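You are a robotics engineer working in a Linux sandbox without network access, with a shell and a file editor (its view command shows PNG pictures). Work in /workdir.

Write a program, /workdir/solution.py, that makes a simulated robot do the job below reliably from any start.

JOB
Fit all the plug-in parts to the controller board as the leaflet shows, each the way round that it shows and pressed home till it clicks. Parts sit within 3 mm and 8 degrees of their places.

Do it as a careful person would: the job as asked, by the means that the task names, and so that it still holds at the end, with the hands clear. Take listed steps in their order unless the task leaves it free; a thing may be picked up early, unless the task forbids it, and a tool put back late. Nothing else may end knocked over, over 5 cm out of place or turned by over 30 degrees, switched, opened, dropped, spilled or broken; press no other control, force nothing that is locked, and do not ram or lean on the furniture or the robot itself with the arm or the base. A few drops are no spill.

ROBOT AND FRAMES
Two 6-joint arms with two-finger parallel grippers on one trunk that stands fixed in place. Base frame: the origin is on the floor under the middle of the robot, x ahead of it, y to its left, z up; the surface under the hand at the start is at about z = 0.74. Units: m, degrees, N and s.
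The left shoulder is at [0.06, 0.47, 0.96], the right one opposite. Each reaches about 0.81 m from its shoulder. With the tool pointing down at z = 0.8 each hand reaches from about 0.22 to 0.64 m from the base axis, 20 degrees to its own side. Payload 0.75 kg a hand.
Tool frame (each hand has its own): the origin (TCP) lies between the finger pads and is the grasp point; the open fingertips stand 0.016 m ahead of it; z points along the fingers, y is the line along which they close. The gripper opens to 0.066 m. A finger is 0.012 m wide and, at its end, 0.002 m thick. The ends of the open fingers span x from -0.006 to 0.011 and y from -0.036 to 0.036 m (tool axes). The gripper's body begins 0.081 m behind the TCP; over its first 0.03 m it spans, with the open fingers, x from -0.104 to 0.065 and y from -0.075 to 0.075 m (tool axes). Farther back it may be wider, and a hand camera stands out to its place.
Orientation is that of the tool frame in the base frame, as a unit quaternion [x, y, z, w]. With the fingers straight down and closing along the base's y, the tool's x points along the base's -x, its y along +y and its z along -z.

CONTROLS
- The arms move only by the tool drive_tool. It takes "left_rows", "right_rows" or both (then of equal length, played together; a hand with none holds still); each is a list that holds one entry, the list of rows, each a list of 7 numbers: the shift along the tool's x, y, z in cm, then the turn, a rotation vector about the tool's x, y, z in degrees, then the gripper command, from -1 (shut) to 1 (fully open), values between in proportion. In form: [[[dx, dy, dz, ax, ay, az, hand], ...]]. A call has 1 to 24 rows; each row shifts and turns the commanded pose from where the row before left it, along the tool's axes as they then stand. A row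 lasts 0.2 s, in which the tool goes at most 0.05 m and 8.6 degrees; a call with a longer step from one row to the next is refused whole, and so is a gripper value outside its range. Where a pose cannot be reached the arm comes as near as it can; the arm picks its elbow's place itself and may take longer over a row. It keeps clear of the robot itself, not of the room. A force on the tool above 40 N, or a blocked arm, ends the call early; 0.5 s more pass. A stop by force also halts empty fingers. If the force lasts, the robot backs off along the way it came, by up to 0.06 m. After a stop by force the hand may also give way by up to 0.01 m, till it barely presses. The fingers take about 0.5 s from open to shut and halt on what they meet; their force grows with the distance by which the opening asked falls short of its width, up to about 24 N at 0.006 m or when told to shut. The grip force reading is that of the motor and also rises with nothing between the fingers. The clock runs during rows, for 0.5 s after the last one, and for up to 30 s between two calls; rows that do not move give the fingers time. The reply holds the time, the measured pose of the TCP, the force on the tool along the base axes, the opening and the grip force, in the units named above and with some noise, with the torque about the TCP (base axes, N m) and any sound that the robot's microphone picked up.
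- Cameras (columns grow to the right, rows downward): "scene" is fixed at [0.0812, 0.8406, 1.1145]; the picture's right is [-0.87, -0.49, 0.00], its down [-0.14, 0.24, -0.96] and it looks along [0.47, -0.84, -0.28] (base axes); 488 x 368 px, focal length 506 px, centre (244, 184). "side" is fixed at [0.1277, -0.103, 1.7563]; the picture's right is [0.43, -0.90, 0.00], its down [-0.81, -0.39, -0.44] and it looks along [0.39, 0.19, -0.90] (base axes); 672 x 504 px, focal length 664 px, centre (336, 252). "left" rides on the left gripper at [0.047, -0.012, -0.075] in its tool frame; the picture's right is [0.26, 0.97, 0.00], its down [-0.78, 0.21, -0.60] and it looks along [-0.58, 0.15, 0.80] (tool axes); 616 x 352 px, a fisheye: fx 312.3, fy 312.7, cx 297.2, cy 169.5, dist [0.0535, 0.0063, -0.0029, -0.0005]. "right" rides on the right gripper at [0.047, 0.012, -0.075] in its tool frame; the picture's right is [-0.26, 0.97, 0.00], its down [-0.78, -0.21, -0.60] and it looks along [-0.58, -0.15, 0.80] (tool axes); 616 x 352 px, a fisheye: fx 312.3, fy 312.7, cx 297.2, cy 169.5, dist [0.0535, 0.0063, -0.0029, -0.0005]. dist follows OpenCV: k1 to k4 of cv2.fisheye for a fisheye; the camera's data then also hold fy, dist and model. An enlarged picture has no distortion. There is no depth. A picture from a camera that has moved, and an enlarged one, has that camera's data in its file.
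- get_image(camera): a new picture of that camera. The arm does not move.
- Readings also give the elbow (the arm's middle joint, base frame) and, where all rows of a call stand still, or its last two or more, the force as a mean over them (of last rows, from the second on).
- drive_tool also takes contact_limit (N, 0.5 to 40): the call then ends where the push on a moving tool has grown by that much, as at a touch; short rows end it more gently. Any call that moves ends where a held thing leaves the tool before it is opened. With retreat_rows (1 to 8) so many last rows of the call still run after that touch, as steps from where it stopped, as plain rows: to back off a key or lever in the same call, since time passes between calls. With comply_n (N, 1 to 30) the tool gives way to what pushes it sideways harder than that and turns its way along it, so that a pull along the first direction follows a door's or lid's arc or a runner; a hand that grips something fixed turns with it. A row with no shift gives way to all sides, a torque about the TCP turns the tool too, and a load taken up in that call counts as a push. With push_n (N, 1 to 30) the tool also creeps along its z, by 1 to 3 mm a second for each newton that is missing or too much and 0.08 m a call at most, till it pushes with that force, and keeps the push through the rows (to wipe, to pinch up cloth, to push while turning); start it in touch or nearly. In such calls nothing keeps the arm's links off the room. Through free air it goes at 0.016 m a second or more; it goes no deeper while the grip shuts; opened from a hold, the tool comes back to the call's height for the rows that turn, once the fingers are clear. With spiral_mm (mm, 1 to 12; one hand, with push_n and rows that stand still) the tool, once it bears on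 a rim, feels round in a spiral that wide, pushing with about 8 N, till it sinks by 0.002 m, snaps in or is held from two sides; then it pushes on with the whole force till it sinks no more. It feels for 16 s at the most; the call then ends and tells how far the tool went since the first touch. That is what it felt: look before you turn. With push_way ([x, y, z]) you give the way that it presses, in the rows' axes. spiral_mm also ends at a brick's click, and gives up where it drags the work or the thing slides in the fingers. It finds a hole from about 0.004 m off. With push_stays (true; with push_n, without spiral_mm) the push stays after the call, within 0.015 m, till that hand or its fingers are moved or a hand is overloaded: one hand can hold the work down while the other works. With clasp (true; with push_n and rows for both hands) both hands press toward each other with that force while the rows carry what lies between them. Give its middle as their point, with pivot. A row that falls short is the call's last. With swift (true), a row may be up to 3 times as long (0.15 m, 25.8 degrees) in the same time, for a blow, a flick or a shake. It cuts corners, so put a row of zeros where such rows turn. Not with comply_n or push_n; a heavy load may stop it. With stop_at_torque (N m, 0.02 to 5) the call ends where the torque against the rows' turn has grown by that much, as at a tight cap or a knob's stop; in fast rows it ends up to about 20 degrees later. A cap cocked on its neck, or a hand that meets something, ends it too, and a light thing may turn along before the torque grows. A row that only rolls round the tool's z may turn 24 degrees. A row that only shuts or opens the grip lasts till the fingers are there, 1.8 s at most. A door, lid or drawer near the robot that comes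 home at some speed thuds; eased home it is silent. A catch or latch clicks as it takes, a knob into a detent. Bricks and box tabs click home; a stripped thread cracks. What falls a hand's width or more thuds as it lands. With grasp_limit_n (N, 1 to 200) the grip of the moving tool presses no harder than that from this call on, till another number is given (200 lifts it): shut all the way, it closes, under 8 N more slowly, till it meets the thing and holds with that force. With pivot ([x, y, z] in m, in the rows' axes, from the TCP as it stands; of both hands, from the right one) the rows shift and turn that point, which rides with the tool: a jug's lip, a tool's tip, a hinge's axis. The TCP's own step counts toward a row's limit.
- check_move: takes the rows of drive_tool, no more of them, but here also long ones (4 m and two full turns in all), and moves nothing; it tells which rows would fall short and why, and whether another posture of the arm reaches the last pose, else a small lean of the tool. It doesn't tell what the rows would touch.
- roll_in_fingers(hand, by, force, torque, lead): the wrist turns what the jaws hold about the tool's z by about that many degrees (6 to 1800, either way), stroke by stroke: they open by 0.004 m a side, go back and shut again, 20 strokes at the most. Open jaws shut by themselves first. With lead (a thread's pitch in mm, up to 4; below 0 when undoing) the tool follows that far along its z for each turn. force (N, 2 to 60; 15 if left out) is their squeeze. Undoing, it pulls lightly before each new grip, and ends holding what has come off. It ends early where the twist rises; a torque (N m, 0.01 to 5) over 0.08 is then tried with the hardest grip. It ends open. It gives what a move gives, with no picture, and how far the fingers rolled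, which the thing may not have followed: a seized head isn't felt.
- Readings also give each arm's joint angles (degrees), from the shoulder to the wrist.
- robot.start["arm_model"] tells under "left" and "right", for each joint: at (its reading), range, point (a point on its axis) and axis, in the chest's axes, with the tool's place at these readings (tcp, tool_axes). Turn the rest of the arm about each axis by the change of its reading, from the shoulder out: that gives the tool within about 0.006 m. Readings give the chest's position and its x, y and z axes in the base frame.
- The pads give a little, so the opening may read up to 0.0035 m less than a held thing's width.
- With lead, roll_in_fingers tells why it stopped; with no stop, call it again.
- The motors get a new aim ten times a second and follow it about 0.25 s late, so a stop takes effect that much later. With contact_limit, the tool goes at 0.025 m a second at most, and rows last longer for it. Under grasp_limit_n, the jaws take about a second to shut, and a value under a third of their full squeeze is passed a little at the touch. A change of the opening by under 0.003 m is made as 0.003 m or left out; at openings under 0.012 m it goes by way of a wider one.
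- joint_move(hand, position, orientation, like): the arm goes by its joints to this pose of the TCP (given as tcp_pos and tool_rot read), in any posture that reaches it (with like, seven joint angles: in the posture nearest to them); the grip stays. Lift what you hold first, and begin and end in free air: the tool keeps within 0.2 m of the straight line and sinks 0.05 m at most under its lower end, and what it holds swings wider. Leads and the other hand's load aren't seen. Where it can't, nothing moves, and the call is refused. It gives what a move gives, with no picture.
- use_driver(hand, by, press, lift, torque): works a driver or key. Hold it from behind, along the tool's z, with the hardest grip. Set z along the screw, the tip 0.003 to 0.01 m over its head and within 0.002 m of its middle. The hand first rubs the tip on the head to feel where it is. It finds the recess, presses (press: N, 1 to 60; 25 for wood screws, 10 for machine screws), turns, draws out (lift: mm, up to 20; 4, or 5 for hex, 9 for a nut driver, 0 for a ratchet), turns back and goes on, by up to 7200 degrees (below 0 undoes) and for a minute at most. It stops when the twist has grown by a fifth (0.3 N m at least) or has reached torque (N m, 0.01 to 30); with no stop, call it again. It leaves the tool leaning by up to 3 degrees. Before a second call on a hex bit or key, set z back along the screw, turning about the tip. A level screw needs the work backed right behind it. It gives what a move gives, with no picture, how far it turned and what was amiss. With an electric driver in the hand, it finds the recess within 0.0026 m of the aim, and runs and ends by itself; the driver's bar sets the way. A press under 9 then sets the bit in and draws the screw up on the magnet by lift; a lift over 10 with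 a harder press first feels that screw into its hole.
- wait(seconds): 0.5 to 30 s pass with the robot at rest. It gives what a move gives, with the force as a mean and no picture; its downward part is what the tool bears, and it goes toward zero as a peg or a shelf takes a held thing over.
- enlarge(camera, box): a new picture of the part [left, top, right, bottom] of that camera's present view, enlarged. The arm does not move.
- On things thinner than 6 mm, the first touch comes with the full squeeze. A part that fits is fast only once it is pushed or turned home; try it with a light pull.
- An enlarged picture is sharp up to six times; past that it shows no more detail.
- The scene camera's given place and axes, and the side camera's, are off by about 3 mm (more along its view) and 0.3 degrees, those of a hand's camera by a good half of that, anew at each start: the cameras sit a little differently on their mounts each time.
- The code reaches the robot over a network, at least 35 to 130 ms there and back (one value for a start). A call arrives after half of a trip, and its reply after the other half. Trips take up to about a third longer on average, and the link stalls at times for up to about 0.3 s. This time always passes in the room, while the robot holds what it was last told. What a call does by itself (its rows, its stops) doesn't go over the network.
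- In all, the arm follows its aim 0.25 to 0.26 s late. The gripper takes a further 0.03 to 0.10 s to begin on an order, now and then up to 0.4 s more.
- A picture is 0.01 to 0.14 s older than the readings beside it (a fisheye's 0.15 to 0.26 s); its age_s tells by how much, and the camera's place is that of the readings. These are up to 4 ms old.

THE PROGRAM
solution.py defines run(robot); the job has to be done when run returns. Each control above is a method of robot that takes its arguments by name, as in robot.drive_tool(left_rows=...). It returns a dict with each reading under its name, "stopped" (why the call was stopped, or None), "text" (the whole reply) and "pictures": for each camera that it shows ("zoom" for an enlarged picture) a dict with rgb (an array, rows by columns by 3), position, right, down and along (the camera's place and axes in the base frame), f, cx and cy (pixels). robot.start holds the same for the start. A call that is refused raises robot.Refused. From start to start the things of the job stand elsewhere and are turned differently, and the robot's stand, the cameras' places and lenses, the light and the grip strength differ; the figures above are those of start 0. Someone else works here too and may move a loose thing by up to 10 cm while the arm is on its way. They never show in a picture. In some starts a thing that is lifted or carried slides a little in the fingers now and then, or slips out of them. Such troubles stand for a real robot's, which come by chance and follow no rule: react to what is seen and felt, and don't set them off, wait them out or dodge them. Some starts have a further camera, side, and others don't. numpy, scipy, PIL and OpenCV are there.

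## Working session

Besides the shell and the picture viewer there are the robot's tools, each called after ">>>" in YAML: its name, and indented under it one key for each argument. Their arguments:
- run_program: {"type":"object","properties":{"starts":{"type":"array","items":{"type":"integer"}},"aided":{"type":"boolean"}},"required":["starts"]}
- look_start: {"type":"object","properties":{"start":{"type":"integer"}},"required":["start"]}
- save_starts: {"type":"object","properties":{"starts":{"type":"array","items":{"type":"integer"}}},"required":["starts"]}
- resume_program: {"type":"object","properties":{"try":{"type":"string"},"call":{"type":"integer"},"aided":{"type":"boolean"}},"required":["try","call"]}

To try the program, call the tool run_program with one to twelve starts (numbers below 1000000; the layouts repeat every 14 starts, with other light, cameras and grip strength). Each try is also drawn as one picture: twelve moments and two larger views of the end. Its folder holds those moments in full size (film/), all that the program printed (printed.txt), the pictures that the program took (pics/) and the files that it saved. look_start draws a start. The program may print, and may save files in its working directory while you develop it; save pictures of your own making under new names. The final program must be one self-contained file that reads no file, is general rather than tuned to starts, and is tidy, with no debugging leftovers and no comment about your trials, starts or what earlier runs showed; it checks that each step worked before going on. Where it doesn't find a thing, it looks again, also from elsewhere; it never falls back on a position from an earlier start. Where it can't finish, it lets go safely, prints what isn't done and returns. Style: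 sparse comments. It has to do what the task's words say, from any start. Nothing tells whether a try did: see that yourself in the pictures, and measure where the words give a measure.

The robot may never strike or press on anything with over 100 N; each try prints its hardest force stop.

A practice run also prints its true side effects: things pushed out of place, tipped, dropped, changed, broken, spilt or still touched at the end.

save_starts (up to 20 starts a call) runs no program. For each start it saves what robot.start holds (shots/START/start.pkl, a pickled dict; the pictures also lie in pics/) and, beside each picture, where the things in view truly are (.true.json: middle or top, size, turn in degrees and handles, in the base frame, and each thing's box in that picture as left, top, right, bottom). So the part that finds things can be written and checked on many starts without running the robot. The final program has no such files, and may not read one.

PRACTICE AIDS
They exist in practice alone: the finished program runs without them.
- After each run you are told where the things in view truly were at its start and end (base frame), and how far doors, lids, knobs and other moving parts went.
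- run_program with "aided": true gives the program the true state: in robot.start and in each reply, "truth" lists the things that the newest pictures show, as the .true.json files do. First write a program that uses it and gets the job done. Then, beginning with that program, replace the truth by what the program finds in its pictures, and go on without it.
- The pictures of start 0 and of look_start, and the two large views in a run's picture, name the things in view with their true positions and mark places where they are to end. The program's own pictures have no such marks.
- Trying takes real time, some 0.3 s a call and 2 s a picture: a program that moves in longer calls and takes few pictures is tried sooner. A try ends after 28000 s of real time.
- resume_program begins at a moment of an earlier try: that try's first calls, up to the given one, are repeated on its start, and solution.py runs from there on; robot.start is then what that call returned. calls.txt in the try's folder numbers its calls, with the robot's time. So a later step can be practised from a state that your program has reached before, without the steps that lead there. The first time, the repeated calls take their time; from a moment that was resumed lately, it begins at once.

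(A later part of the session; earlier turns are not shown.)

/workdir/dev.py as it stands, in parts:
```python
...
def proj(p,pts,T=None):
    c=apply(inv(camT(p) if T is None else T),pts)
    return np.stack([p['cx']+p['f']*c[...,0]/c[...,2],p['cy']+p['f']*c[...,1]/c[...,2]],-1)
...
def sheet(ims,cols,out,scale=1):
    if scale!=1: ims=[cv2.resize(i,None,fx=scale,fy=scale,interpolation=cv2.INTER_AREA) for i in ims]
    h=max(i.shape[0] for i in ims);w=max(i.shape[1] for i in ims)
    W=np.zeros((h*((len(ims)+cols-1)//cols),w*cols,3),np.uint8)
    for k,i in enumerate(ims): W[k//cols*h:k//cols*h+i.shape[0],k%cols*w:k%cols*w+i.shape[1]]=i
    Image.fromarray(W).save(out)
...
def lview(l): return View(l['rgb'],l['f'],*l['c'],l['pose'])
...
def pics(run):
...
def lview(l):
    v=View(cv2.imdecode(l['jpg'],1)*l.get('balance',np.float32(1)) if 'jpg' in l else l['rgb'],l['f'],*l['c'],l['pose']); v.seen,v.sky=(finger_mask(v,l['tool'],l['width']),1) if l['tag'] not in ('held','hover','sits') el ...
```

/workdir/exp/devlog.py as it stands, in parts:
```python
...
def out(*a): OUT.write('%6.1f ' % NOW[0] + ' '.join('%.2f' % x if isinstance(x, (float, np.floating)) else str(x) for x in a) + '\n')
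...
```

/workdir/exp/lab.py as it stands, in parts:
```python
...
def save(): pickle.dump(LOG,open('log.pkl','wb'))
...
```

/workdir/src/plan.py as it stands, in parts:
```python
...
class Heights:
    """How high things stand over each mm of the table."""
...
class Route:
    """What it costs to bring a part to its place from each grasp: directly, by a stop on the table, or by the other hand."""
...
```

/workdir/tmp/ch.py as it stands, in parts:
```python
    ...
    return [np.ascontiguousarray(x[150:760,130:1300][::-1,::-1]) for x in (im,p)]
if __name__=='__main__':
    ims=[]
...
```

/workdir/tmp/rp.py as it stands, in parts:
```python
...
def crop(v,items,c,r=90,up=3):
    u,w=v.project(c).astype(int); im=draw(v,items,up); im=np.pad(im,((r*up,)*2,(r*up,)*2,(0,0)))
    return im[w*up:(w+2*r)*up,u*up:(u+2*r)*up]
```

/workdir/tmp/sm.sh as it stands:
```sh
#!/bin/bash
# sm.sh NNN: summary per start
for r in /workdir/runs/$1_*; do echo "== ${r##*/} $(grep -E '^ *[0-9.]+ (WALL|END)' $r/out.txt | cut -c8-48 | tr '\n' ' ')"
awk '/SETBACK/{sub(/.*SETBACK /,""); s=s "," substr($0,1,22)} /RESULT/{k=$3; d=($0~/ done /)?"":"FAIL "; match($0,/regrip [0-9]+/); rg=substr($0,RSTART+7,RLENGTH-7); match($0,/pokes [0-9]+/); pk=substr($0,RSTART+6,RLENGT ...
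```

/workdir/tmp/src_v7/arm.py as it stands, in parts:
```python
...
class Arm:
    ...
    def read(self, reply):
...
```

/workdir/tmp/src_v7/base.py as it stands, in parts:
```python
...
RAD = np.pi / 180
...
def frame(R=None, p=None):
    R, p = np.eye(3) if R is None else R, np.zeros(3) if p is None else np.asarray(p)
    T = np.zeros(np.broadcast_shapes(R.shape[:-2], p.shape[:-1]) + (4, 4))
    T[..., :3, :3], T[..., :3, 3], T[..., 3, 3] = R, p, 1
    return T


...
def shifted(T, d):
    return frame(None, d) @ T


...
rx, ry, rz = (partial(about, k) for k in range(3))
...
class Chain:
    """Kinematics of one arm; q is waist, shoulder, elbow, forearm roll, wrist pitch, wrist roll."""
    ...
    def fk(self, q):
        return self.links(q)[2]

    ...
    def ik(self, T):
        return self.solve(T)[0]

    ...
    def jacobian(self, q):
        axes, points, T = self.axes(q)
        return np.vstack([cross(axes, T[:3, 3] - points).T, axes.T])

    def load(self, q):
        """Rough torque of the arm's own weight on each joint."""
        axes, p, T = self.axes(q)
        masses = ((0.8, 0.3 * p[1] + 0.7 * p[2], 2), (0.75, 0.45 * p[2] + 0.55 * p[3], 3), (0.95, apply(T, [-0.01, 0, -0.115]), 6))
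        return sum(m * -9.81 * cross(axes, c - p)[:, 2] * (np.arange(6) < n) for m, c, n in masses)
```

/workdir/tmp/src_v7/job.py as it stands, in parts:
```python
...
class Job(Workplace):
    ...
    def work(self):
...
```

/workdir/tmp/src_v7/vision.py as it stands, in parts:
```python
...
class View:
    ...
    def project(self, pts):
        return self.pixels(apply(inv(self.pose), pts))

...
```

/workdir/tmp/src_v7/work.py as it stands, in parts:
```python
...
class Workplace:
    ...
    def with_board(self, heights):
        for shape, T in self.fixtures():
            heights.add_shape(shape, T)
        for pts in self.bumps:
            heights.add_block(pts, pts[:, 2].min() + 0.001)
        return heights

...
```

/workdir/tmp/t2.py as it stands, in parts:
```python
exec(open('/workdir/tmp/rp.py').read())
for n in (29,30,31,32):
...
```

```bash
cd /workdir && cp solution.py tmp/solution_033.py && cat > solution.py <<'EOF'
import numpy as np
from scipy.spatial.transform import Rotation
def show(r):
    print('%.1f'%r['time'], np.round(np.array(r['left_tcp_pos'])*1e3,1), r['left_ft_force'], r['left_joint angles'], r['stopped'], ' | '.join(l for l in r['text'].split('\n') if l and not l.startswith(('time','left_','right_','chest'))))
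def run(robot):
    r=robot.start; show(r)
    R=Rotation.from_quat(r['left_tool_rot']).as_matrix()
    for k in range(9):
        d=R.T@np.array([-0.27,-0.13,0])
        r=robot.drive_tool(left_rows=[[[*d,0,0,0,-1]]*3+[[0,0,0,0,0,0,-1]]]); show(r)
EOF
sed -n 114,122p runs/033_start311/calls.txt; head -3 runs/033_start311/calls.txt
```

```text
114 188.8 s drive_tool
115 189.8 s drive_tool
116 190.9 s drive_tool
117 191.9 s drive_tool
118 193.4 s drive_tool
119 196.7 s drive_tool
120 201.7 s drive_tool
121 207.2 s drive_tool
122 212.7 s drive_tool
1 1.6 s joint_move
2 3.6 s joint_move
3 7.1 s drive_tool
```

>>> resume_program:
  try: "033_start311"
  call: 118

```text
start 311: the program ran to its end; ended at 207 s after 9 calls; force stops 0; side effects: cb board is still touched; picture: runs/035_start311/film.png
truly, at the start (base frame, m): controller board middle [0.559, 0.03, 0.772], turned -90.0 degrees; red driver module middle [0.574, 0.295, 0.759], turned 77.0 degrees; heat sink middle [0.574, 0.399, 0.76], turned -180.0 degrees; green terminal plug middle [0.453, 0.348, 0.758], turned 111.0 degrees; purple driver module middle [0.645, 0.444, 0.747], turned -70.0 degrees; heat sink middle [0.672, 0.351, 0.76], turned 96.0 degrees; green terminal plug middle [0.453, 0.392, 0.758], turned -176.0 degrees; blue driver module middle [0.663, 0.246, 0.759], turned -100.0 degrees; heat sink middle [0.541, 0.169, 0.76], turned 106.0 degrees; green terminal plug middle [0.432, 0.298, 0.758], turned -155.0 degrees; yellow driver module middle [0.549, 0.227, 0.759], turned -100.0 degrees; heat sink middle [0.671, 0.21, 0.76], turned 127.0 degrees; green terminal plug middle [0.43, 0.149, 0.758], turned -105.0 degrees; teal processor module middle [0.638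, -0.133, 0.759], turned -163.0 degrees; white regulator module middle [0.512, -0.23, 0.761], turned 83.0 degrees; orange relay middle [0.511, -0.153, 0.76], turned 129.0 degrees
truly, at the end (base frame, m): controller board middle [0.551, 0.032, 0.772], turned -91.0 degrees; red driver module middle [0.574, 0.295, 0.759], turned 77.0 degrees; heat sink middle [0.574, 0.399, 0.76], turned -180.0 degrees; green terminal plug middle [0.452, 0.348, 0.758], turned 111.0 degrees; purple driver module middle [0.645, 0.444, 0.747], turned -70.0 degrees; heat sink middle [0.672, 0.351, 0.76], turned 96.0 degrees; green terminal plug middle [0.453, 0.392, 0.758], turned -176.0 degrees; blue driver module middle [0.663, 0.246, 0.759], turned -100.0 degrees; heat sink middle [0.541, 0.169, 0.76], turned 106.0 degrees; green terminal plug middle [0.431, 0.298, 0.758], turned -155.0 degrees; yellow driver module middle [0.549, 0.227, 0.759], turned -100.0 degrees; heat sink middle [0.671, 0.21, 0.76], turned 127.0 degrees; green terminal plug middle [0.43, 0.149, 0.758], turned -105.0 degrees; teal processor module middle [0.637, -0.133, 0.759], turned -163.0 degrees; white regulator module middle [0.512, -0.23, 0.761], turned 84.0 degrees; orange relay middle [0.511, -0.153, 0.76], turned 129.0 degrees
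193.4 [511.9  29.2 784.6] [-7.7, 5.8, 3.9] [38.4, 60.0, 0.0, 48.0, 22.7, 57.8, 117.6] None left joints allow a turn about the tool's z of: [290.0, -50.0]
194.9 [511.6  29.  784.6] [5.2, -0.4, 6.4] [38.5, 59.4, 0.0, 49.2, 22.6, 56.6, 117.7] None left joints allow a turn about the tool's z of: [290.0, -50.0]
196.3 [511.   29.2 785. ] [9.5, -2.6, 4.1] [38.6, 58.5, 0.0, 51.0, 22.7, 54.8, 118.1] None left joints allow a turn about the tool's z of: [290.0, -50.0]
197.7 [510.5  29.3 785.3] [14.1, -5.3, 0.9] [38.8, 57.6, 0.0, 52.8, 22.7, 53.0, 118.6] None left joints allow a turn about the tool's z of: [290.0, -50.0]
199.2 [510.2  29.4 785.5] [18.5, -7.6, 0.5] [38.9, 56.9, 0.0, 54.4, 22.6, 51.4, 119.1] None left joints allow a turn about the tool's z of: [290.0, -50.0]
200.7 [509.7  29.5 785.8] [23.3, -10.7, 0.2] [39.1, 56.2, 0.0, 55.9, 22.4, 49.9, 119.7] None left joints allow a turn about the tool's z of: [290.0, -50.0]
202.2 [507.5  30.1 786.2] [26.1, -10.9, 0.6] [39.3, 55.3, 0.0, 57.7, 22.4, 48.4, 120.4] None left joints allow a turn about the tool's z of: [290.0, -50.0]
203.6 [504.9  31.4 786.3] [27.3, -9.7, -0.5] [39.5, 54.5, 0.0, 59.1, 22.3, 47.6, 120.7] None left joints allow a turn about the tool's z of: [290.0, -50.0]
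205.1 [502.3  32.1 786.5] [25.6, -7.9, 0.0] [39.7, 53.7, 0.0, 60.7, 22.0, 46.5, 121.5] None left joints allow a turn about the tool's z of: [290.0, -50.0]
206.5 [500.6  32.3 787. ] [26.7, -5.7, 0.4] [39.9, 53.1, 0.0, 61.9, 21.8, 45.5, 122.2] None left joints allow a turn about the tool's z of: [290.0, -50.0]
```

```bash
cd /workdir && cp tmp/solution_033.py solution.py; cat tmp/t1.py; cat mk.sh mks.sh sub.py; tmp/sm.sh 032 160 | head -40
```

```text
exec(open('/workdir/tmp/ch.py').read().split("if __name__")[0])
from contextlib import suppress
note=print
exec(open('/workdir/src/work.py').read()); exec(open('/workdir/src/job.py').read())
class R: pass
for a in sys.argv[1:]:
    r=sorted(glob.glob('/workdir/runs/*_start'+a))[-1]
    rob=R(); rob.start=pickle.load(open('/workdir/shots/%d/start.pkl'%(int(a)%14),'rb'))
    j=Job(rob); j.chart=chart_of(r); j.cal=Calibration(j.arms,j.chart.board); j.take_stock()
    print(a,int(a)%14,f1(j.cal.board[:3,3]*1e3),'mat',f1(j.chart.mat[:2,3]*1e3),f1(j.chart.half*1e3),f1(np.array(j.chart.leaflet)*1e3))
    def stop(*a): print("   clear",a[0].mean(0)); raise KeyError
    def ga(arm,T): raise KeyError
    j.clear_away=stop; j.go_alone=ga; j.leave_off=j.check_board=lambda:0
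    t=time.process_time()
    with suppress(KeyError): j.draw_board_near()
    with suppress(KeyError): j.pull_board(np.array([-.036,-.009,0]))
    print('   cpu %.1f'%(time.process_time()-t))
#!/bin/bash
cd /workdir; cat src/base.py src/vision.py src/models.py src/search.py src/hand.py src/arm.py src/plan.py src/table.py src/work.py src/job.py "$@" > /workdir/solution.py && python3 -m py_compile /workdir/solution.py
#!/bin/bash
# mks.sh "[indexes]" [extra]: dev build that fits only these places
cd /workdir; printf "$(cat exp/some.py)\n" "$1" > tmp/some.py; shift; ./mk.sh exp/devlog.py tmp/some.py "$@"
def sub(f,a,b,n=1):
    f='/workdir/src/%s.py'%f if '/' not in f and '.' not in f else f
    s=open(f).read(); assert s.count(a)>=1,(f,a); assert n==0 or s.count(a)==1,('many',f,a); open(f,'w').write(s.replace(a,b))
== 032_start309 END cpu 73.71 MB 637 WALL 1438 {'joint_move': (4, 5), 'drive_t 
  0@363 87s r0 p0,the left arm was stopp
10:114p1 11:168 12:154p1 13:140r1 16:119 
== 032_start312 END cpu 97.45 MB 595 WALL 2463 {'joint_move': (5, 7), 'drive_t 
  0@455 254s r1 p0,the left arm was stopp,FELL661.0149.0
  10@818 363s r0 p0,no straight way for th,the left arm was stopp,the left arm was stopp,FELL475.690.7,it did not come up as ,the board is not seen 
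11:124 12:144 13:110 16:129 
== 032_start315 END cpu 118.35 MB 517 WALL 1548 {'joint_move': (3, 3), 'drive_t 
  0@420 77s r0 p0,the left arm was stopp
  10@573 152s r0 p1,the fingers did not ge
11:125p1 
  12@906 FAIL nc 207s r0 p0,no way to take it,no way to take it,no way to take it,no way to take it,no way to take it,no way to take it
13:140r1 16:144r1 
== 032_start319 END cpu 144.94 MB 585 WALL 2528 {'joint_move': (2, 2), 'drive_t 
  0@328 130s r0 p0,something lies in the ,something lies in the 
10:240p1 
  11@1476 FAIL nc 907s r6 p0
12:255r1p1 13:168r1 16:183r1 
```

```bash
cd /workdir && cat > tmp/t4.py <<'EOF'
exec(open('/workdir/tmp/rp.py').read())
from contextlib import suppress
note=print
exec(open('/workdir/src/work.py').read()); exec(open('/workdir/src/job.py').read())
class R: pass
rob=R(); rob.start=pickle.load(open('/workdir/shots/0/start.pkl','rb'))
j=Job(rob)
class C: pass
j.cal=C()
POSES={0:(.559,.03,-90),4:(.576,.007,-176),5:(.522,.015,18),6:(.503,.009,148),8:(.537,.021,133),9:(.576,.049,-178),11:(.577,.017,3),12:(.55,-.009,173)}
def costs(x,y,yaw,idx=range(18)):
    j.cal.board=frame(rz(yaw*RAD),[x,y,.753]); out=[]
    for i in idx:
        for k,p in enumerate(j.places): p.filled=k<i
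        h=j.with_board(Heights(.752)); r=Route(j.arms,j.places[i],j.cal.board,h)
        c=[(r.direct[a]+r.grasps.cost).min() for a in j.arms]
        out.append(('%4.1f'%min(c) if min(c)<np.inf else ' ---')+'LR'[int(np.argmin(c))])
    return ' '.join(out)
if __name__=='__main__':
    print('                      '+' '.join('%5d'%i for i in range(18)))
    for L,sh in eval(sys.argv[1]):
        x,y,yaw=POSES[L]; print('%2d %-18s'%(L,str(sh).replace(' ','')),costs(x+sh[0]/1e3,y+sh[1]/1e3,yaw+sh[2]),flush=True)
EOF
time python3 tmp/t4.py "[(L,s) for L in (0,4,9,11,12) for s in ((0,0,0),(-36,-12 if L!=12 else 12,0))]"
```

```text
                          0     1     2     3     4     5     6     7     8     9    10    11    12    13    14    15    16    17
 0 (0,0,0)             0.2L  0.5L  0.7L  1.2R  0.1L  0.3L  0.6L  1.0R  0.1L  0.3L  6.0R  0.9R  0.2R  0.4L  0.7L  3.0L  3.0R  0.3R
 0 (-36,-12,0)         0.1L  0.3L  0.5L  0.5R  0.1L  0.2L  0.5L  0.4R  0.0L  0.2L  0.8R  0.3R  0.0R  0.2L  0.5L  1.4L  1.1R  0.1R
 4 (0,0,0)             7.3L  3.2L  1.7R  0.6R  5.6L  3.2L  1.6R  0.6R  3.6L  0.6L  0.1R  0.3R  0.1L  4.7R  1.4R  0.5R  0.3R  0.2L
 4 (-36,-12,0)         3.5R  1.4R  0.6R  0.3R  3.4R  1.2R  0.6R  0.3R  2.7L  0.5L  0.0R  0.1R  0.0L  1.1R  0.5R  0.2R  0.1R  0.1L
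 9 (0,0,0)             3.6L  2.6L  0.7L  0.4L  3.4L  1.6L  0.6L  0.4L  1.1L  0.3L  0.3R  0.2L  0.0L  9.0R  3.4R  1.7R  0.6R  0.1L
 9 (-36,-12,0)         2.7L  1.0L  0.5L  0.3L  2.9L  0.8L  0.5L  0.2L  0.6L  0.2L  0.1R  0.1L  0.0L  3.2R  1.4R  0.6R  0.3R  0.0L
11 (0,0,0)             0.4L  0.6L  1.5L  2.9L  0.2L  0.5L  1.4L  3.1L  0.4R  0.8R  5.5L 12.6L  6.0R  0.1L  0.2L  0.4L  0.8L  0.8R
11 (-36,-12,0)         0.1L  0.5L  0.7L  2.6L  0.1L  0.3L  0.7L  2.8L  0.1R  0.4R  1.9L  8.3L  2.3R  0.0L  0.1L  0.3L  0.5L  0.4R
12 (0,0,0)             3.0R  2.5R  0.6R  0.5L  3.2R  2.2R  0.6R  0.3R  2.7L  0.4L  0.1R  0.2L  0.1L  1.7R  0.6R  0.3R  0.1R  0.1L
12 (-36,12,0)          2.6R  0.8R  0.4L  0.2L  2.8R  0.7R  0.4R  0.2R  0.6L  0.2L  0.0R  0.1L  0.0L  0.8R  0.3R  0.1R  0.0R  0.0L
real	0m46.892s
user	0m44.893s
sys	0m1.160s
```

```bash
cd /workdir && cat > tmp/t5.py <<'EOF'
exec(open('/workdir/tmp/t4.py').read().split("if __name__")[0])
for L,idx,S in ((11,[3,10,11,12],[(-45,0,0),(-42,15,0),(-36,28,0),(-25,38,0),(-42,-15,0),(-36,-28,0),(-25,-38,0),(-10,-45,0),(-36,-12,-10),(-36,-12,10),(-36,12,-10),(-36,12,10),(-36,-12,-20),(-36,12,20),(-60,0,0),(-75,0,0)]),
  (4,[0,1,4,8,13],[(-45,0,0),(-42,15,0),(-36,28,0),(-42,-15,0),(-36,-28,0),(-60,0,0)]),(9,[0,1,4,8,13],[(-45,0,0),(-42,15,0),(-36,28,0),(-42,-15,0),(-36,-28,0),(-60,0,0)])):
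  for sh in S:
    x,y,yaw=POSES[L]; print('%2d %-18s'%(L,str(sh).replace(' ','')),costs(x+sh[0]/1e3,y+sh[1]/1e3,yaw+sh[2],idx),flush=True)
EOF
python3 tmp/t5.py
```

```text
11 (-45,0,0)           1.2L  0.8L  7.2L  2.8R
11 (-42,15,0)          0.7L  0.6L  4.2L  3.4R
11 (-36,28,0)          0.6L  0.6L  3.0L  3.5L
11 (-25,38,0)          0.6L  0.6L  3.1L  3.7L
11 (-42,-15,0)         2.5L  1.7L  7.9L  1.7R
11 (-36,-28,0)         2.3R  4.2L  9.7L  1.2R
11 (-25,-38,0)         2.2R  7.8L 12.0R  1.2R
11 (-10,-45,0)         2.7R  9.7L  ---L  1.7R
11 (-36,-12,-10)       1.3L  1.6L  9.5R  2.8R
11 (-36,-12,10)        0.8L  3.0L  6.9L  1.8R
11 (-36,12,-10)        0.6L  0.8L  3.8L  3.0R
11 (-36,12,10)         0.6L  0.9L  6.7L  3.9L
11 (-36,-12,-20)       0.7L  1.7L  7.4R  0.7R
11 (-36,12,20)         0.5L  1.4L  5.6L  2.5L
11 (-60,0,0)           0.7L  0.6L  4.0L  1.6R
11 (-75,0,0)           0.6L  0.5L  1.9L  1.0R
 4 (-45,0,0)           3.0L  1.9R  3.1L  1.0L  1.3R
 4 (-42,15,0)          2.9L  1.8L  3.0L  0.7L  2.8R
 4 (-36,28,0)          2.7L  1.3L  2.9L  0.6L  3.4R
 4 (-42,-15,0)         3.0R  1.0R  3.1R  2.6L  0.9R
 4 (-36,-28,0)         2.9R  0.8R  3.0R  3.2L  0.8R
 4 (-60,0,0)           2.7L  1.0R  2.9L  0.7L  0.8R
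 9 (-45,0,0)           2.1L  0.6L  1.3L  0.5L  3.1R
 9 (-42,15,0)          1.1L  0.5L  0.9L  0.5L  3.5L
 9 (-36,28,0)          0.9L  0.4L  0.8L  0.5L  3.2L
 9 (-42,-15,0)         2.7L  0.9L  2.9L  0.6L  2.8R
 9 (-36,-28,0)         3.0L  2.3L  3.1L  0.8L  2.7R
 9 (-60,0,0)           1.1L  0.5L  0.9L  0.5L  2.6R
```

```bash
cd /workdir && ls runs/033_start311/film | head -20; python3 - <<'EOF'
exec(open('/workdir/dev.py').read())
st=pickle.load(open('/workdir/shots/0/start.pkl','rb'))
c=Chain(st['arm_model']['left'],np.array(st['chest position'])); print(c.l1,c.l2,c.l3)
fs=sorted(glob.glob('/workdir/runs/033_start311/film/*'))
ims=[np.array(Image.open(f).convert('RGB')) for f in fs[-2:]]
print([i.shape for i in ims])
sheet(ims,2,'/workdir/tmp/a.png',1)
EOF
```

```text
00_0s.png
01_71s.png
02_154s.png
03_244s.png
04_482s.png
05_744s.png
06_1026s.png
07_1408s.png
08_1921s.png
09_2249s.png
10_2632s.png
11_2931s.png
0.3059061457375448 0.29997458225656387 0.1997417082133824
[(400, 640, 3), (400, 640, 3)]
```

View /workdir/tmp/a.png

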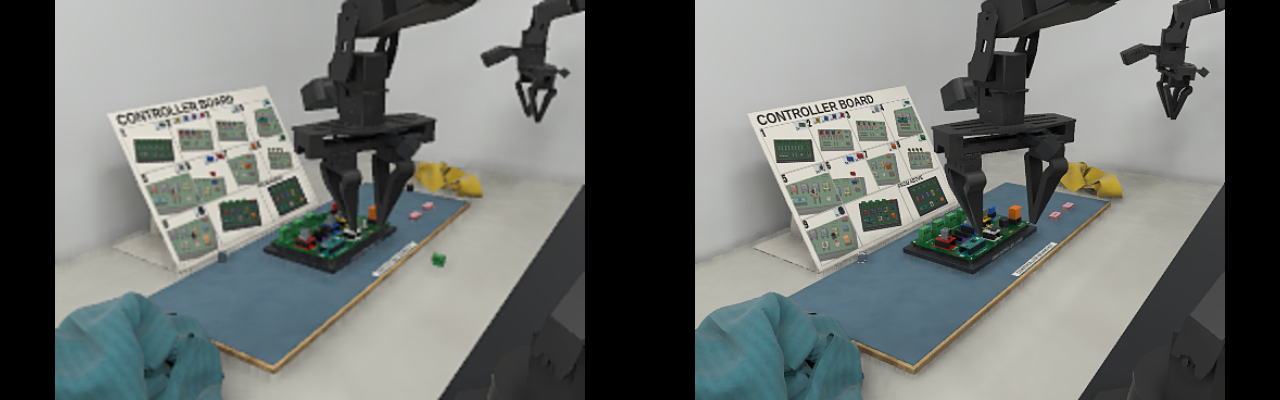

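```bash
cd /workdir && python3 - <<'EOF'
exec(open('/workdir/dev.py').read())
st=pickle.load(open('/workdir/shots/0/start.pkl','rb'))
p=st['pictures']['side']; im=p['rgb'].copy()
for x in (0.1,0.15,0.2,0.25):
    for y in np.arange(-0.5,0.5,0.02):
        u,v=proj(p,np.array([x,y,.74])).astype(int); cv2.circle(im,(int(u),int(v)),1,(255,0,0) if x in(0.1,0.2) else (0,0,255),-1)
r='/workdir/runs/033_start311'
S=[l for l in pics(r) if l['tag']=='survey' and abs(l['point'][0]-.32)<.02 and abs(l['point'][1])<.11]
ims=[im]
for l in S[-2:]:
    v=lview(l); i2=np.clip(v.rgb,0,255).astype(np.uint8).copy()
    for x in (0.1,0.15,0.2,0.25):
        for y in np.arange(-0.5,0.5,0.02):
            u,w=v.project(np.array([x,y,.74])).astype(int); cv2.circle(i2,(int(u),int(w)),2,(255,0,0) if x in(0.1,0.2) else (0,0,255),-1)
    ims.append(i2)
sheet(ims,3,'/workdir/tmp/a.png',0.85)
EOF
```

```text
(no output)
```

View /workdir/tmp/a.png

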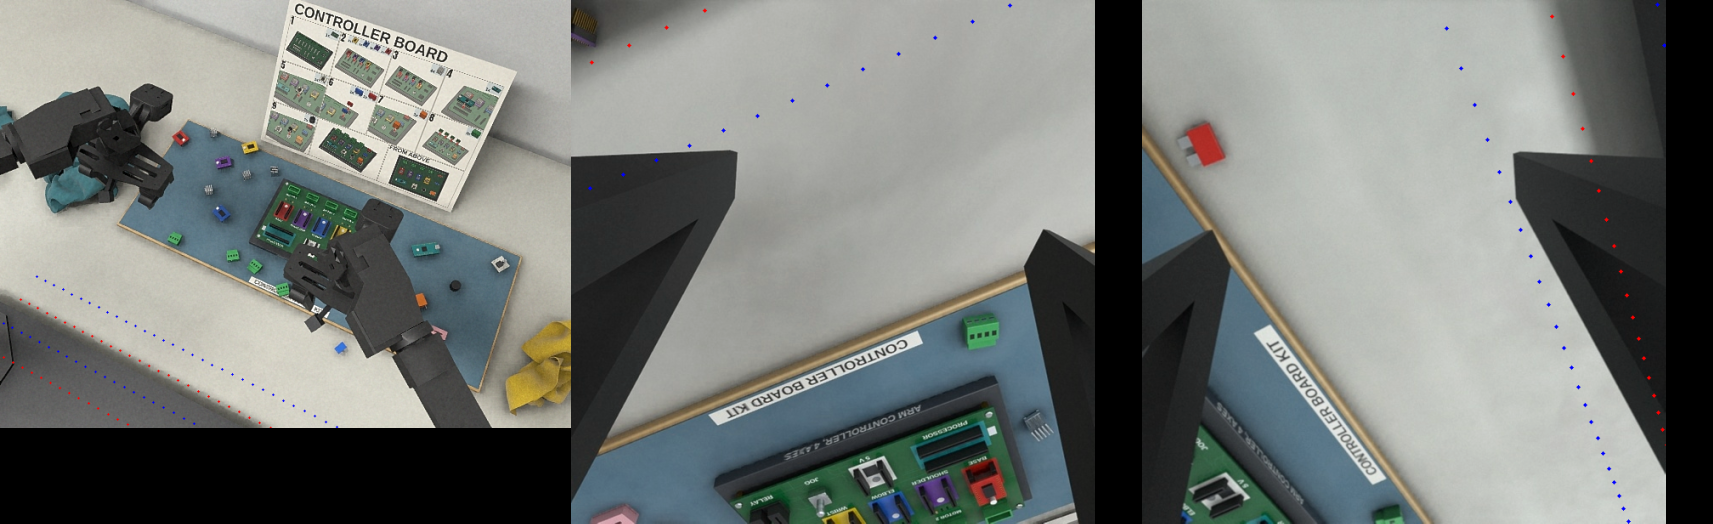

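```bash
cd /workdir && for r in runs/02[5-9]_* runs/03[0-3]_*; do awk -v r=${r##*/} '/ grip /{g=$3; tg=$1} /held thing left/{printf("%s t=%s grip %s held %ds ", r, $1, g, $1-tg); f=1} f&&/FELL/{printf("fell %s %s ",$3,$4)} f&&/ spot /{n=NF; for(i=1;i<=NF;i++) if($i=="True"||$i=="False"){s=$(i-3)" "$(i-2)" "$i}} f&&/ grasp /{print "found",s; f=0} f&&/RESULT/{print $0; f=0}' $r/out.txt 2>/dev/null; done | cut -c1-150
```

```text
031_start298 t=473.4 grip 37.30 held 54s fell 652.6 0.2 found 668.7 5.0 True
031_start298 t=795.4 grip 37.30 held 86s fell 661.3 2.0  824.7 RESULT 0 red driver FAILED the left arm was stopped clicked False fail 4 regrip 2 pokes
031_start298 t=4476.1 grip 24.26 held 50s fell 659.6 -35.6 found 434.0 143.0 False
031_start303 t=3524.6 grip 22.00 held 24s fell 490.2 184.4 found 484.0 171.0 False
031_start303 t=4100.0 grip 24.56 held 9s fell 575.4 -22.3 4325.7 RESULT 15 plug FAILED no way to take it clicked False fail 4 regrip 2 pokes 0 sim 403
032_start309 t=257.8 grip 22.00 held 45s found 709.0 339.0 False
032_start312 t=247.8 grip 36.84 held 7s fell 661.0 149.0 found 686.0 246.0 False
032_start312 t=604.8 grip 5.00 held 90s fell 475.6 90.7 found 437.9 23.7 True
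032_start315 t=324.5 grip 19.00 held 43s found 651.0 394.0 False
033_start311 t=591.9 grip 23.00 held 13s fell 331.4 -2.2  971.5 RESULT 1 purple driver FAILED dev: not found clicked False fail 7 regrip 0 pokes 0 sim
033_start313 t=1547.3 grip 22.00 held 7s fell 359.1 -102.4 found 307.0 -95.0 False
033_start316 t=682.5 grip 23.00 held 19s found 
033_start318 t=936.3 grip 36.84 held 27s found 568.9 -23.7 True
033_start320 t=1950.2 grip 23.00 held 6s fell 373.1 -29.2 found 358.0 64.0 False
033_start326 t=315.4 grip 36.84 held 72s found 597.2 26.9 True
033_start326 t=490.6 grip 37.30 held 32s  610.9 RESULT 0 red driver FAILED no way to take it clicked False fail 5 regrip 1 pokes 0 sim 409 wall 1203
033_start326 t=845.9 grip 36.84 held 15s fell 350.6 -3.0 found 348.0 -7.0 False
033_start333 t=315.9 grip 22.00 held 37s 033_start333 t=403.4 grip 22.00 held 124s  926.0 RESULT 0 red driver FAILED dev: not found clicked False fail
```

```bash
cd /workdir && p(){ awk -v a=$2 -v b=$3 '$1>=a && $1<=b' runs/$1/out.txt | grep -E "held|grip|!!|  down|after" | awk '{k=$1" "$3} k!=l{print} {l=k}' | sed -E 's/ rot.*//' | cut -c1-110; echo; }; p 033_start326 240 316; p 033_start326 456 491; p 033_start326 696 846; p 033_start318 906 937; p 033_start316 660 700; p 032_start312 238 250; p 031_start298 415 474
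```

```text
 242.4 grip 36.84 36.00
 245.6 #24 held left 0.51 0.85 100 0.9 -0.7 0.5 -0.4 -0.8 0.2 w 36.00
 261.1 #25 held left 0.46 0.80 149 -0.0 -0.0 0.1 0.3 0.3 -0.2 w 36.00
 263.6   down -0.6 1.6 -1.6
 265.6   down 2.8 0.4 4.1
 267.6   down -1.4 -0.4 -1.6
 269.5   down 2.8 -0.5 2.3
 271.5   down -0.5 0.3 -0.2
 276.0   down -2.0 1.6 -1.7
 278.0   down 2.1 0.0 1.1
 279.9   down -0.8 0.1 -1.5
 286.9 #27 held left 0.45 0.77 137 0.2 0.0 0.2 -0.2 -0.6 2.7 w 35.70
 286.9 after False -0.0 -0.1 5.5 -0.4 -0.1 2.4
 292.2 #29 held left 0.43 0.75 135 -0.4 -0.0 -0.0 2.3 2.2 0.6 w 35.70
 295.2   down 1.3 1.4 0.1
 297.2   down -1.0 0.5 -0.4
 299.1   down 0.1 -0.1 -0.2
 306.3 #31 held left 0.44 0.76 141 0.2 0.5 0.5 -0.1 -2.5 3.2 w 35.00
 306.3 after False -0.1 1.3 5.9 0.4 -1.7 2.7
 311.7 #33 held left 0.42 0.74 132 0.2 -0.3 0.2 0.1 -0.2 0.8 w 35.00
 315.4 !! left None stopped in row 7 (left hand): the held thing left the tool; the commanded pose is now the 

 458.2 grip 37.30 36.50
 461.4 #54 held left 0.59 0.96 121 0.4 -0.1 0.7 -0.1 -0.1 -0.2 w 36.50
 479.7 #55 held left 0.46 0.79 142 0.3 -0.2 -0.0 -0.0 -0.4 -0.5 w 36.50
 482.3   down 1.7 1.0 1.2
 484.2   down 0.7 -1.2 1.4
 486.2   down -1.4 -0.6 -1.1
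 488.2   down 1.7 -1.2 1.8
 490.6 !! left None stopped in row 7 (left hand): the held thing left the tool; the commanded pose is now the 

 696.6 grip 37.30 36.50
 699.8 #85 held left 0.65 1.05 132 0.3 -0.6 0.8 -2.4 0.2 0.3 w 36.50
 721.1 #86 held left 0.55 0.88 158 0.0 0.9 -1.1 2.4 -0.5 -0.5 w 36.50
 723.7   down 1.7 1.4 1.5
 725.7   down -0.8 0.9 -0.9
 727.7   down 1.0 0.7 0.6
 729.6   down 0.9 0.2 1.1
 734.2   down 0.4 0.8 1.4
 736.2   down -0.3 -0.9 1.1
 738.1   down 1.1 -0.1 0.0
 750.0 #88 held left 0.59 0.97 194 -1.1 0.3 0.8 0.7 3.3 -1.2 w 36.50
 750.0 after False -3.6 -4.0 1.7 0.8 3.4 -0.3
 755.3 #90 held left 0.51 0.81 140 -0.1 0.2 -0.3 0.5 0.3 -0.3 w 36.50
 758.0   down 2.5 1.8 1.9
 760.0   down 1.3 0.4 2.0
 761.9   down -0.7 -1.3 1.4
 763.9   down -0.6 0.3 -1.1
 773.0   down -0.9 0.0 0.3
 775.0   down 1.3 1.0 0.4
 776.9   down 1.5 -2.1 4.7
 779.0 !! left None stopped in row 7 (left hand): the force on the tool passed its limit at 40 N (the readings
 830.2 grip 36.84 36.00
 833.4 #97 held left 0.58 0.94 126 -0.6 0.9 -0.3 4.4 4.9 1.4 w 36.00
 843.8 #98 held left 0.73 1.11 168 -0.0 -0.1 0.0 -0.4 -0.3 0.2 w 36.00
 845.9 !! left None stopped in row 5 (left hand): the held thing left the tool; the commanded pose is now the 

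 908.7 grip 36.84 36.10
 911.9 #80 held left 0.66 1.06 132 1.4 0.5 1.3 -0.2 -1.3 -0.1 w 36.10
 929.9 #81 held left 0.54 0.92 221 -0.2 -0.2 0.0 0.1 2.0 0.1 w 36.10
 932.7   down -2.7 0.9 -1.9
 934.7   down -2.4 0.8 -3.7
 936.3 !! left None stopped in row 3 (left hand): the held thing left the tool; the commanded pose is now the 

 663.3 grip 23.00 22.30
 674.1 #61 held right 0.44 0.75 65 -0.0 0.3 -0.8 -0.3 -0.4 -0.1 w 22.30
 682.5 !! right None stopped in row 5 (right hand): the held thing left the tool; the commanded pose is now th

 240.7 grip 36.84 36.20
 244.1 #24 held left 0.51 0.86 102 0.1 0.2 0.4 -0.3 -0.7 0.2 w 36.20
 247.8 !! left None stopped in row 10 (left hand): the held thing left the tool; the commanded pose is now the

 419.1 grip 37.30 36.50
 428.6 #39 held left 0.67 1.01 122 -0.2 -0.1 0.6 -0.2 -0.4 0.0 w 36.50
 449.7 #40 held left 0.54 0.89 174 0.1 0.0 -0.3 -0.2 -0.2 -0.1 w 36.50
 453.1   down 0.0 0.6 2.2
 455.1   down 0.2 0.2 0.7
 459.7   down 2.3 0.5 -1.5
 461.8   down -0.2 1.1 -0.1
 463.8   down 0.1 0.4 2.1
 465.9   down -0.9 0.9 0.1
 467.9   down -1.0 -0.6 0.1
 469.9   down 0.5 -1.3 0.1
 471.9   down 0.2 -0.8 0.9
 473.4 !! left None stopped in row 5 (left hand): the held thing left the tool; the commanded pose is now the 
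```

```bash
cd /workdir && python3 tmp/t4.py "[(L,s) for L in (4,9,11,12) for s in ((-70,0,0),(-95,0,0))]+[(0,(-55,0,0)),(0,(-75,0,0)),(5,(0,0,0)),(5,(-40,0,0)),(6,(0,0,0)),(8,(0,0,0)),(8,(-40,0,0))]"; python3 - <<'EOF'
from PIL import Image
im=Image.open('/workdir/runs/033_start333/film.png'); print(im.size); w,h=im.size
im.crop((0,int(h*0.55),w,h)).save('/workdir/tmp/a.png')
EOF
```

```text
                          0     1     2     3     4     5     6     7     8     9    10    11    12    13    14    15    16    17
 4 (-70,0,0)           2.6L  0.8R  0.4R  0.2R  2.8L  0.7L  0.4L  0.2L  0.6L  0.2L  0.0R  0.1R  0.0L  0.7R  0.4R  0.2R  0.0R  0.0L
 4 (-95,0,0)           1.3L  0.5L  0.3R  0.1L  1.0L  0.5L  0.2L  0.1L  0.4L  0.1L  0.0R  0.0R  0.0L  0.5R  0.2R  0.1R  0.0R  0.0L
 9 (-70,0,0)           0.8L  0.4L  0.2L  0.1L  0.7L  0.4L  0.2L  0.1L  0.4L  0.0L  0.1R  0.0L  0.0L  2.4R  0.8R  0.4R  0.2R  0.0L
 9 (-95,0,0)           0.5L  0.3L  0.1L  0.0L  0.5L  0.2L  0.1L  0.0L  0.2L  0.0L  0.0R  0.0L  0.0L  1.3R  0.5R  0.3L  0.1R  0.0L
11 (-70,0,0)           0.0L  0.1L  0.4L  0.6L  0.0L  0.1L  0.3L  0.6L  0.0R  0.3R  0.5L  2.5L  1.1R  0.0L  0.0L  0.1L  0.2L  0.3R
11 (-95,0,0)           0.0L  0.0L  0.2L  0.4L  0.0L  0.1L  0.2L  0.4L  0.0R  0.2R  0.3L  0.9L  0.7R  0.0L  0.0L  0.0L  0.1L  0.2R
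12 (-70,0,0)           0.7R  0.5R  0.2R  0.1R  0.7R  0.3R  0.2R  0.1R  0.5L  0.1L  0.0R  0.0R  0.0L  0.3R  0.1R  0.0R  0.0R  0.0L
12 (-95,0,0)           0.5R  0.3R  0.1R  0.0R  0.4R  0.2R  0.1R  0.0R  0.5L  0.1L  0.0R  0.0R  0.0L  0.2R  0.0R  0.0R  0.0R  0.0L
 0 (-55,0,0)           0.0L  0.1L  0.3L  0.4R  0.0L  0.1L  0.3L  0.4R  0.0L  0.1L  0.6R  0.2R  0.0R  0.1L  0.3L  0.6L  1.0R  0.1R
 0 (-75,0,0)           0.0L  0.1L  0.2L  0.3R  0.0L  0.0L  0.2L  0.3R  0.0L  0.0L  0.3R  0.1R  0.0R  0.1L  0.2L  0.4L  0.6R  0.0R
 5 (0,0,0)             0.1L  0.2L  0.4L  0.5L  0.1R  0.1L  0.3L  0.4L  0.0R  0.3R  0.9L  5.7L  1.4R  0.0L  0.0L  0.1L  0.1L  0.5R
 5 (-40,0,0)           0.0R  0.1L  0.1L  0.3L  0.0R  0.1L  0.1L  0.2L  0.0R  0.1R  0.3L  2.5L  0.7R  0.0L  0.0L  0.0L  0.0L  0.3R
 6 (0,0,0)             0.5R  0.4L  0.2L  0.1L  0.3R  0.3R  0.2L  0.1L  0.6L  0.2L  0.0L  0.0L  0.0L  0.1R  0.1R  0.1R  0.0R  0.0L
 8 (0,0,0)             0.6R  0.6L  0.3L  0.1L  0.4R  0.4R  0.3L  0.1L  1.4L  0.3L  0.0L  0.0L  0.0L  0.2R  0.2R  0.2R  0.1L  0.1L
 8 (-40,0,0)           0.4R  0.3L  0.1L  0.0L  0.3R  0.3R  0.1L  0.0L  0.6R  0.2L  0.0L  0.0L  0.0L  0.1R  0.1R  0.1R  0.0L  0.0L
(1280, 1000)
```

View /workdir/tmp/a.png

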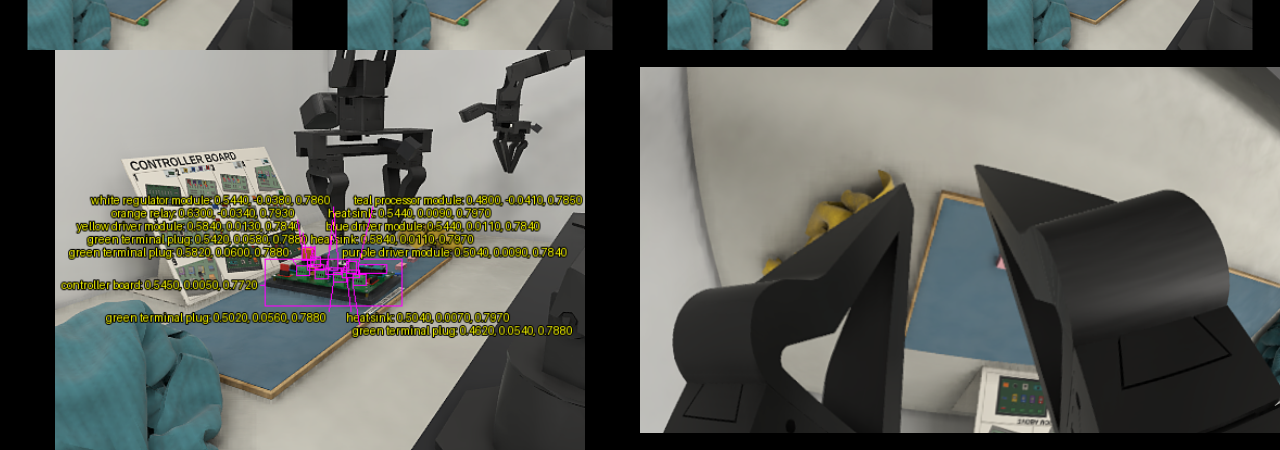

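```bash
cd /workdir && python3 - <<'EOF'
exec(open('/workdir/dev.py').read())
st=pickle.load(open('/workdir/shots/0/start.pkl','rb'))
c=Chain(st['arm_model']['left'],np.array(st['chest position']))
D=[([-7.7, 5.8, 3.9],[38.4, 60.0, 48.0, 22.7, 57.8, 117.6]),([5.2, -0.4, 6.4],[38.5, 59.4, 49.2, 22.6, 56.6, 117.7]),([9.5, -2.6, 4.1],[38.6, 58.5, 51.0, 22.7, 54.8, 118.1]),([14.1, -5.3, 0.9],[38.8, 57.6, 52.8, 22.7, 53.0, 118.6]),([18.5, -7.6, 0.5],[38.9, 56.9, 54.4, 22.6, 51.4, 119.1]),([23.3, -10.7, 0.2],[39.1, 56.2, 55.9, 22.4, 49.9, 119.7]),([26.1, -10.9, 0.6],[39.3, 55.3, 57.7, 22.4, 48.4, 120.4]),([27.3, -9.7, -0.5],[39.5, 54.5, 59.1, 22.3, 47.6, 120.7]),([25.6, -7.9, 0.0],[39.7, 53.7, 60.7, 22.0, 46.5, 121.5]),([26.7, -5.7, 0.4],[39.9, 53.1, 61.9, 21.8, 45.5, 122.2])]
T0=c.fk(np.array(D[0][1])*RAD)
np.set_printoptions(precision=1)
for k,(F,q) in enumerate(D):
    q=np.array(q)*RAD; qc=c.ik(shifted(T0,k*np.array([-.0081,-.0039,0])))
    print(k,'q-aim',(q-qc)/RAD,'tau',c.jacobian(q)[:3].T@F, c.fk(q)[:3,3]*1e3)
EOF
```

```text
0 q-aim [ 0. -0.  0. -0.  0.  0.] tau [ 0.8 -0.8  1.3  0.1  1.7  0. ] [511.7  28.7 784.5]
1 q-aim [-0.7  0.5 -1.1 -0.2  0.1 -0.2] tau [-2.1 -4.8 -3.4  0.  -1.2  0. ] [511.7  28.8 784.8]
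2 q-aim [-1.4  0.6 -1.3 -0.2 -0.4 -0.2] tau [-3.  -4.2 -3.9 -0.2 -2.1 -0. ] [511.6  28.9 785.4]
3 q-aim [-2.1  0.7 -1.4 -0.2 -1.  -0.1] tau [-3.8 -3.1 -4.4 -0.3 -3.   0. ] [510.8  28.5 786. ]
4 q-aim [-2.8  0.9 -1.6 -0.3 -1.5 -0.1] tau [-4.7 -3.7 -5.7 -0.4 -3.9 -0. ] [510.5  29.4 785.4]
5 q-aim [-3.5  1.  -1.8 -0.5 -1.9  0. ] tau [-5.4 -4.5 -7.3 -0.3 -5.   0. ] [509.6  29.6 785.2]
6 q-aim [-4.1  0.9 -1.5 -0.5 -2.4  0.2] tau [-6.6 -5.1 -8.2 -0.5 -5.5 -0. ] [507.6  30.1 785.7]
7 q-aim [-4.8  0.8 -1.6 -0.6 -2.2 -0.1] tau [-7.7 -4.4 -8.  -0.8 -5.5  0. ] [504.9  30.7 786.6]
8 q-aim [-5.5  0.6 -1.3 -0.9 -2.4  0. ] tau [-7.7 -4.3 -7.5 -0.8 -5.1  0. ] [502.5  32.1 786.5]
9 q-aim [-6.2  0.7 -1.4 -1.  -2.5  0.1] tau [-9.2 -4.4 -7.5 -1.1 -5.1 -0. ] [500.7  32.5 786.7]
```

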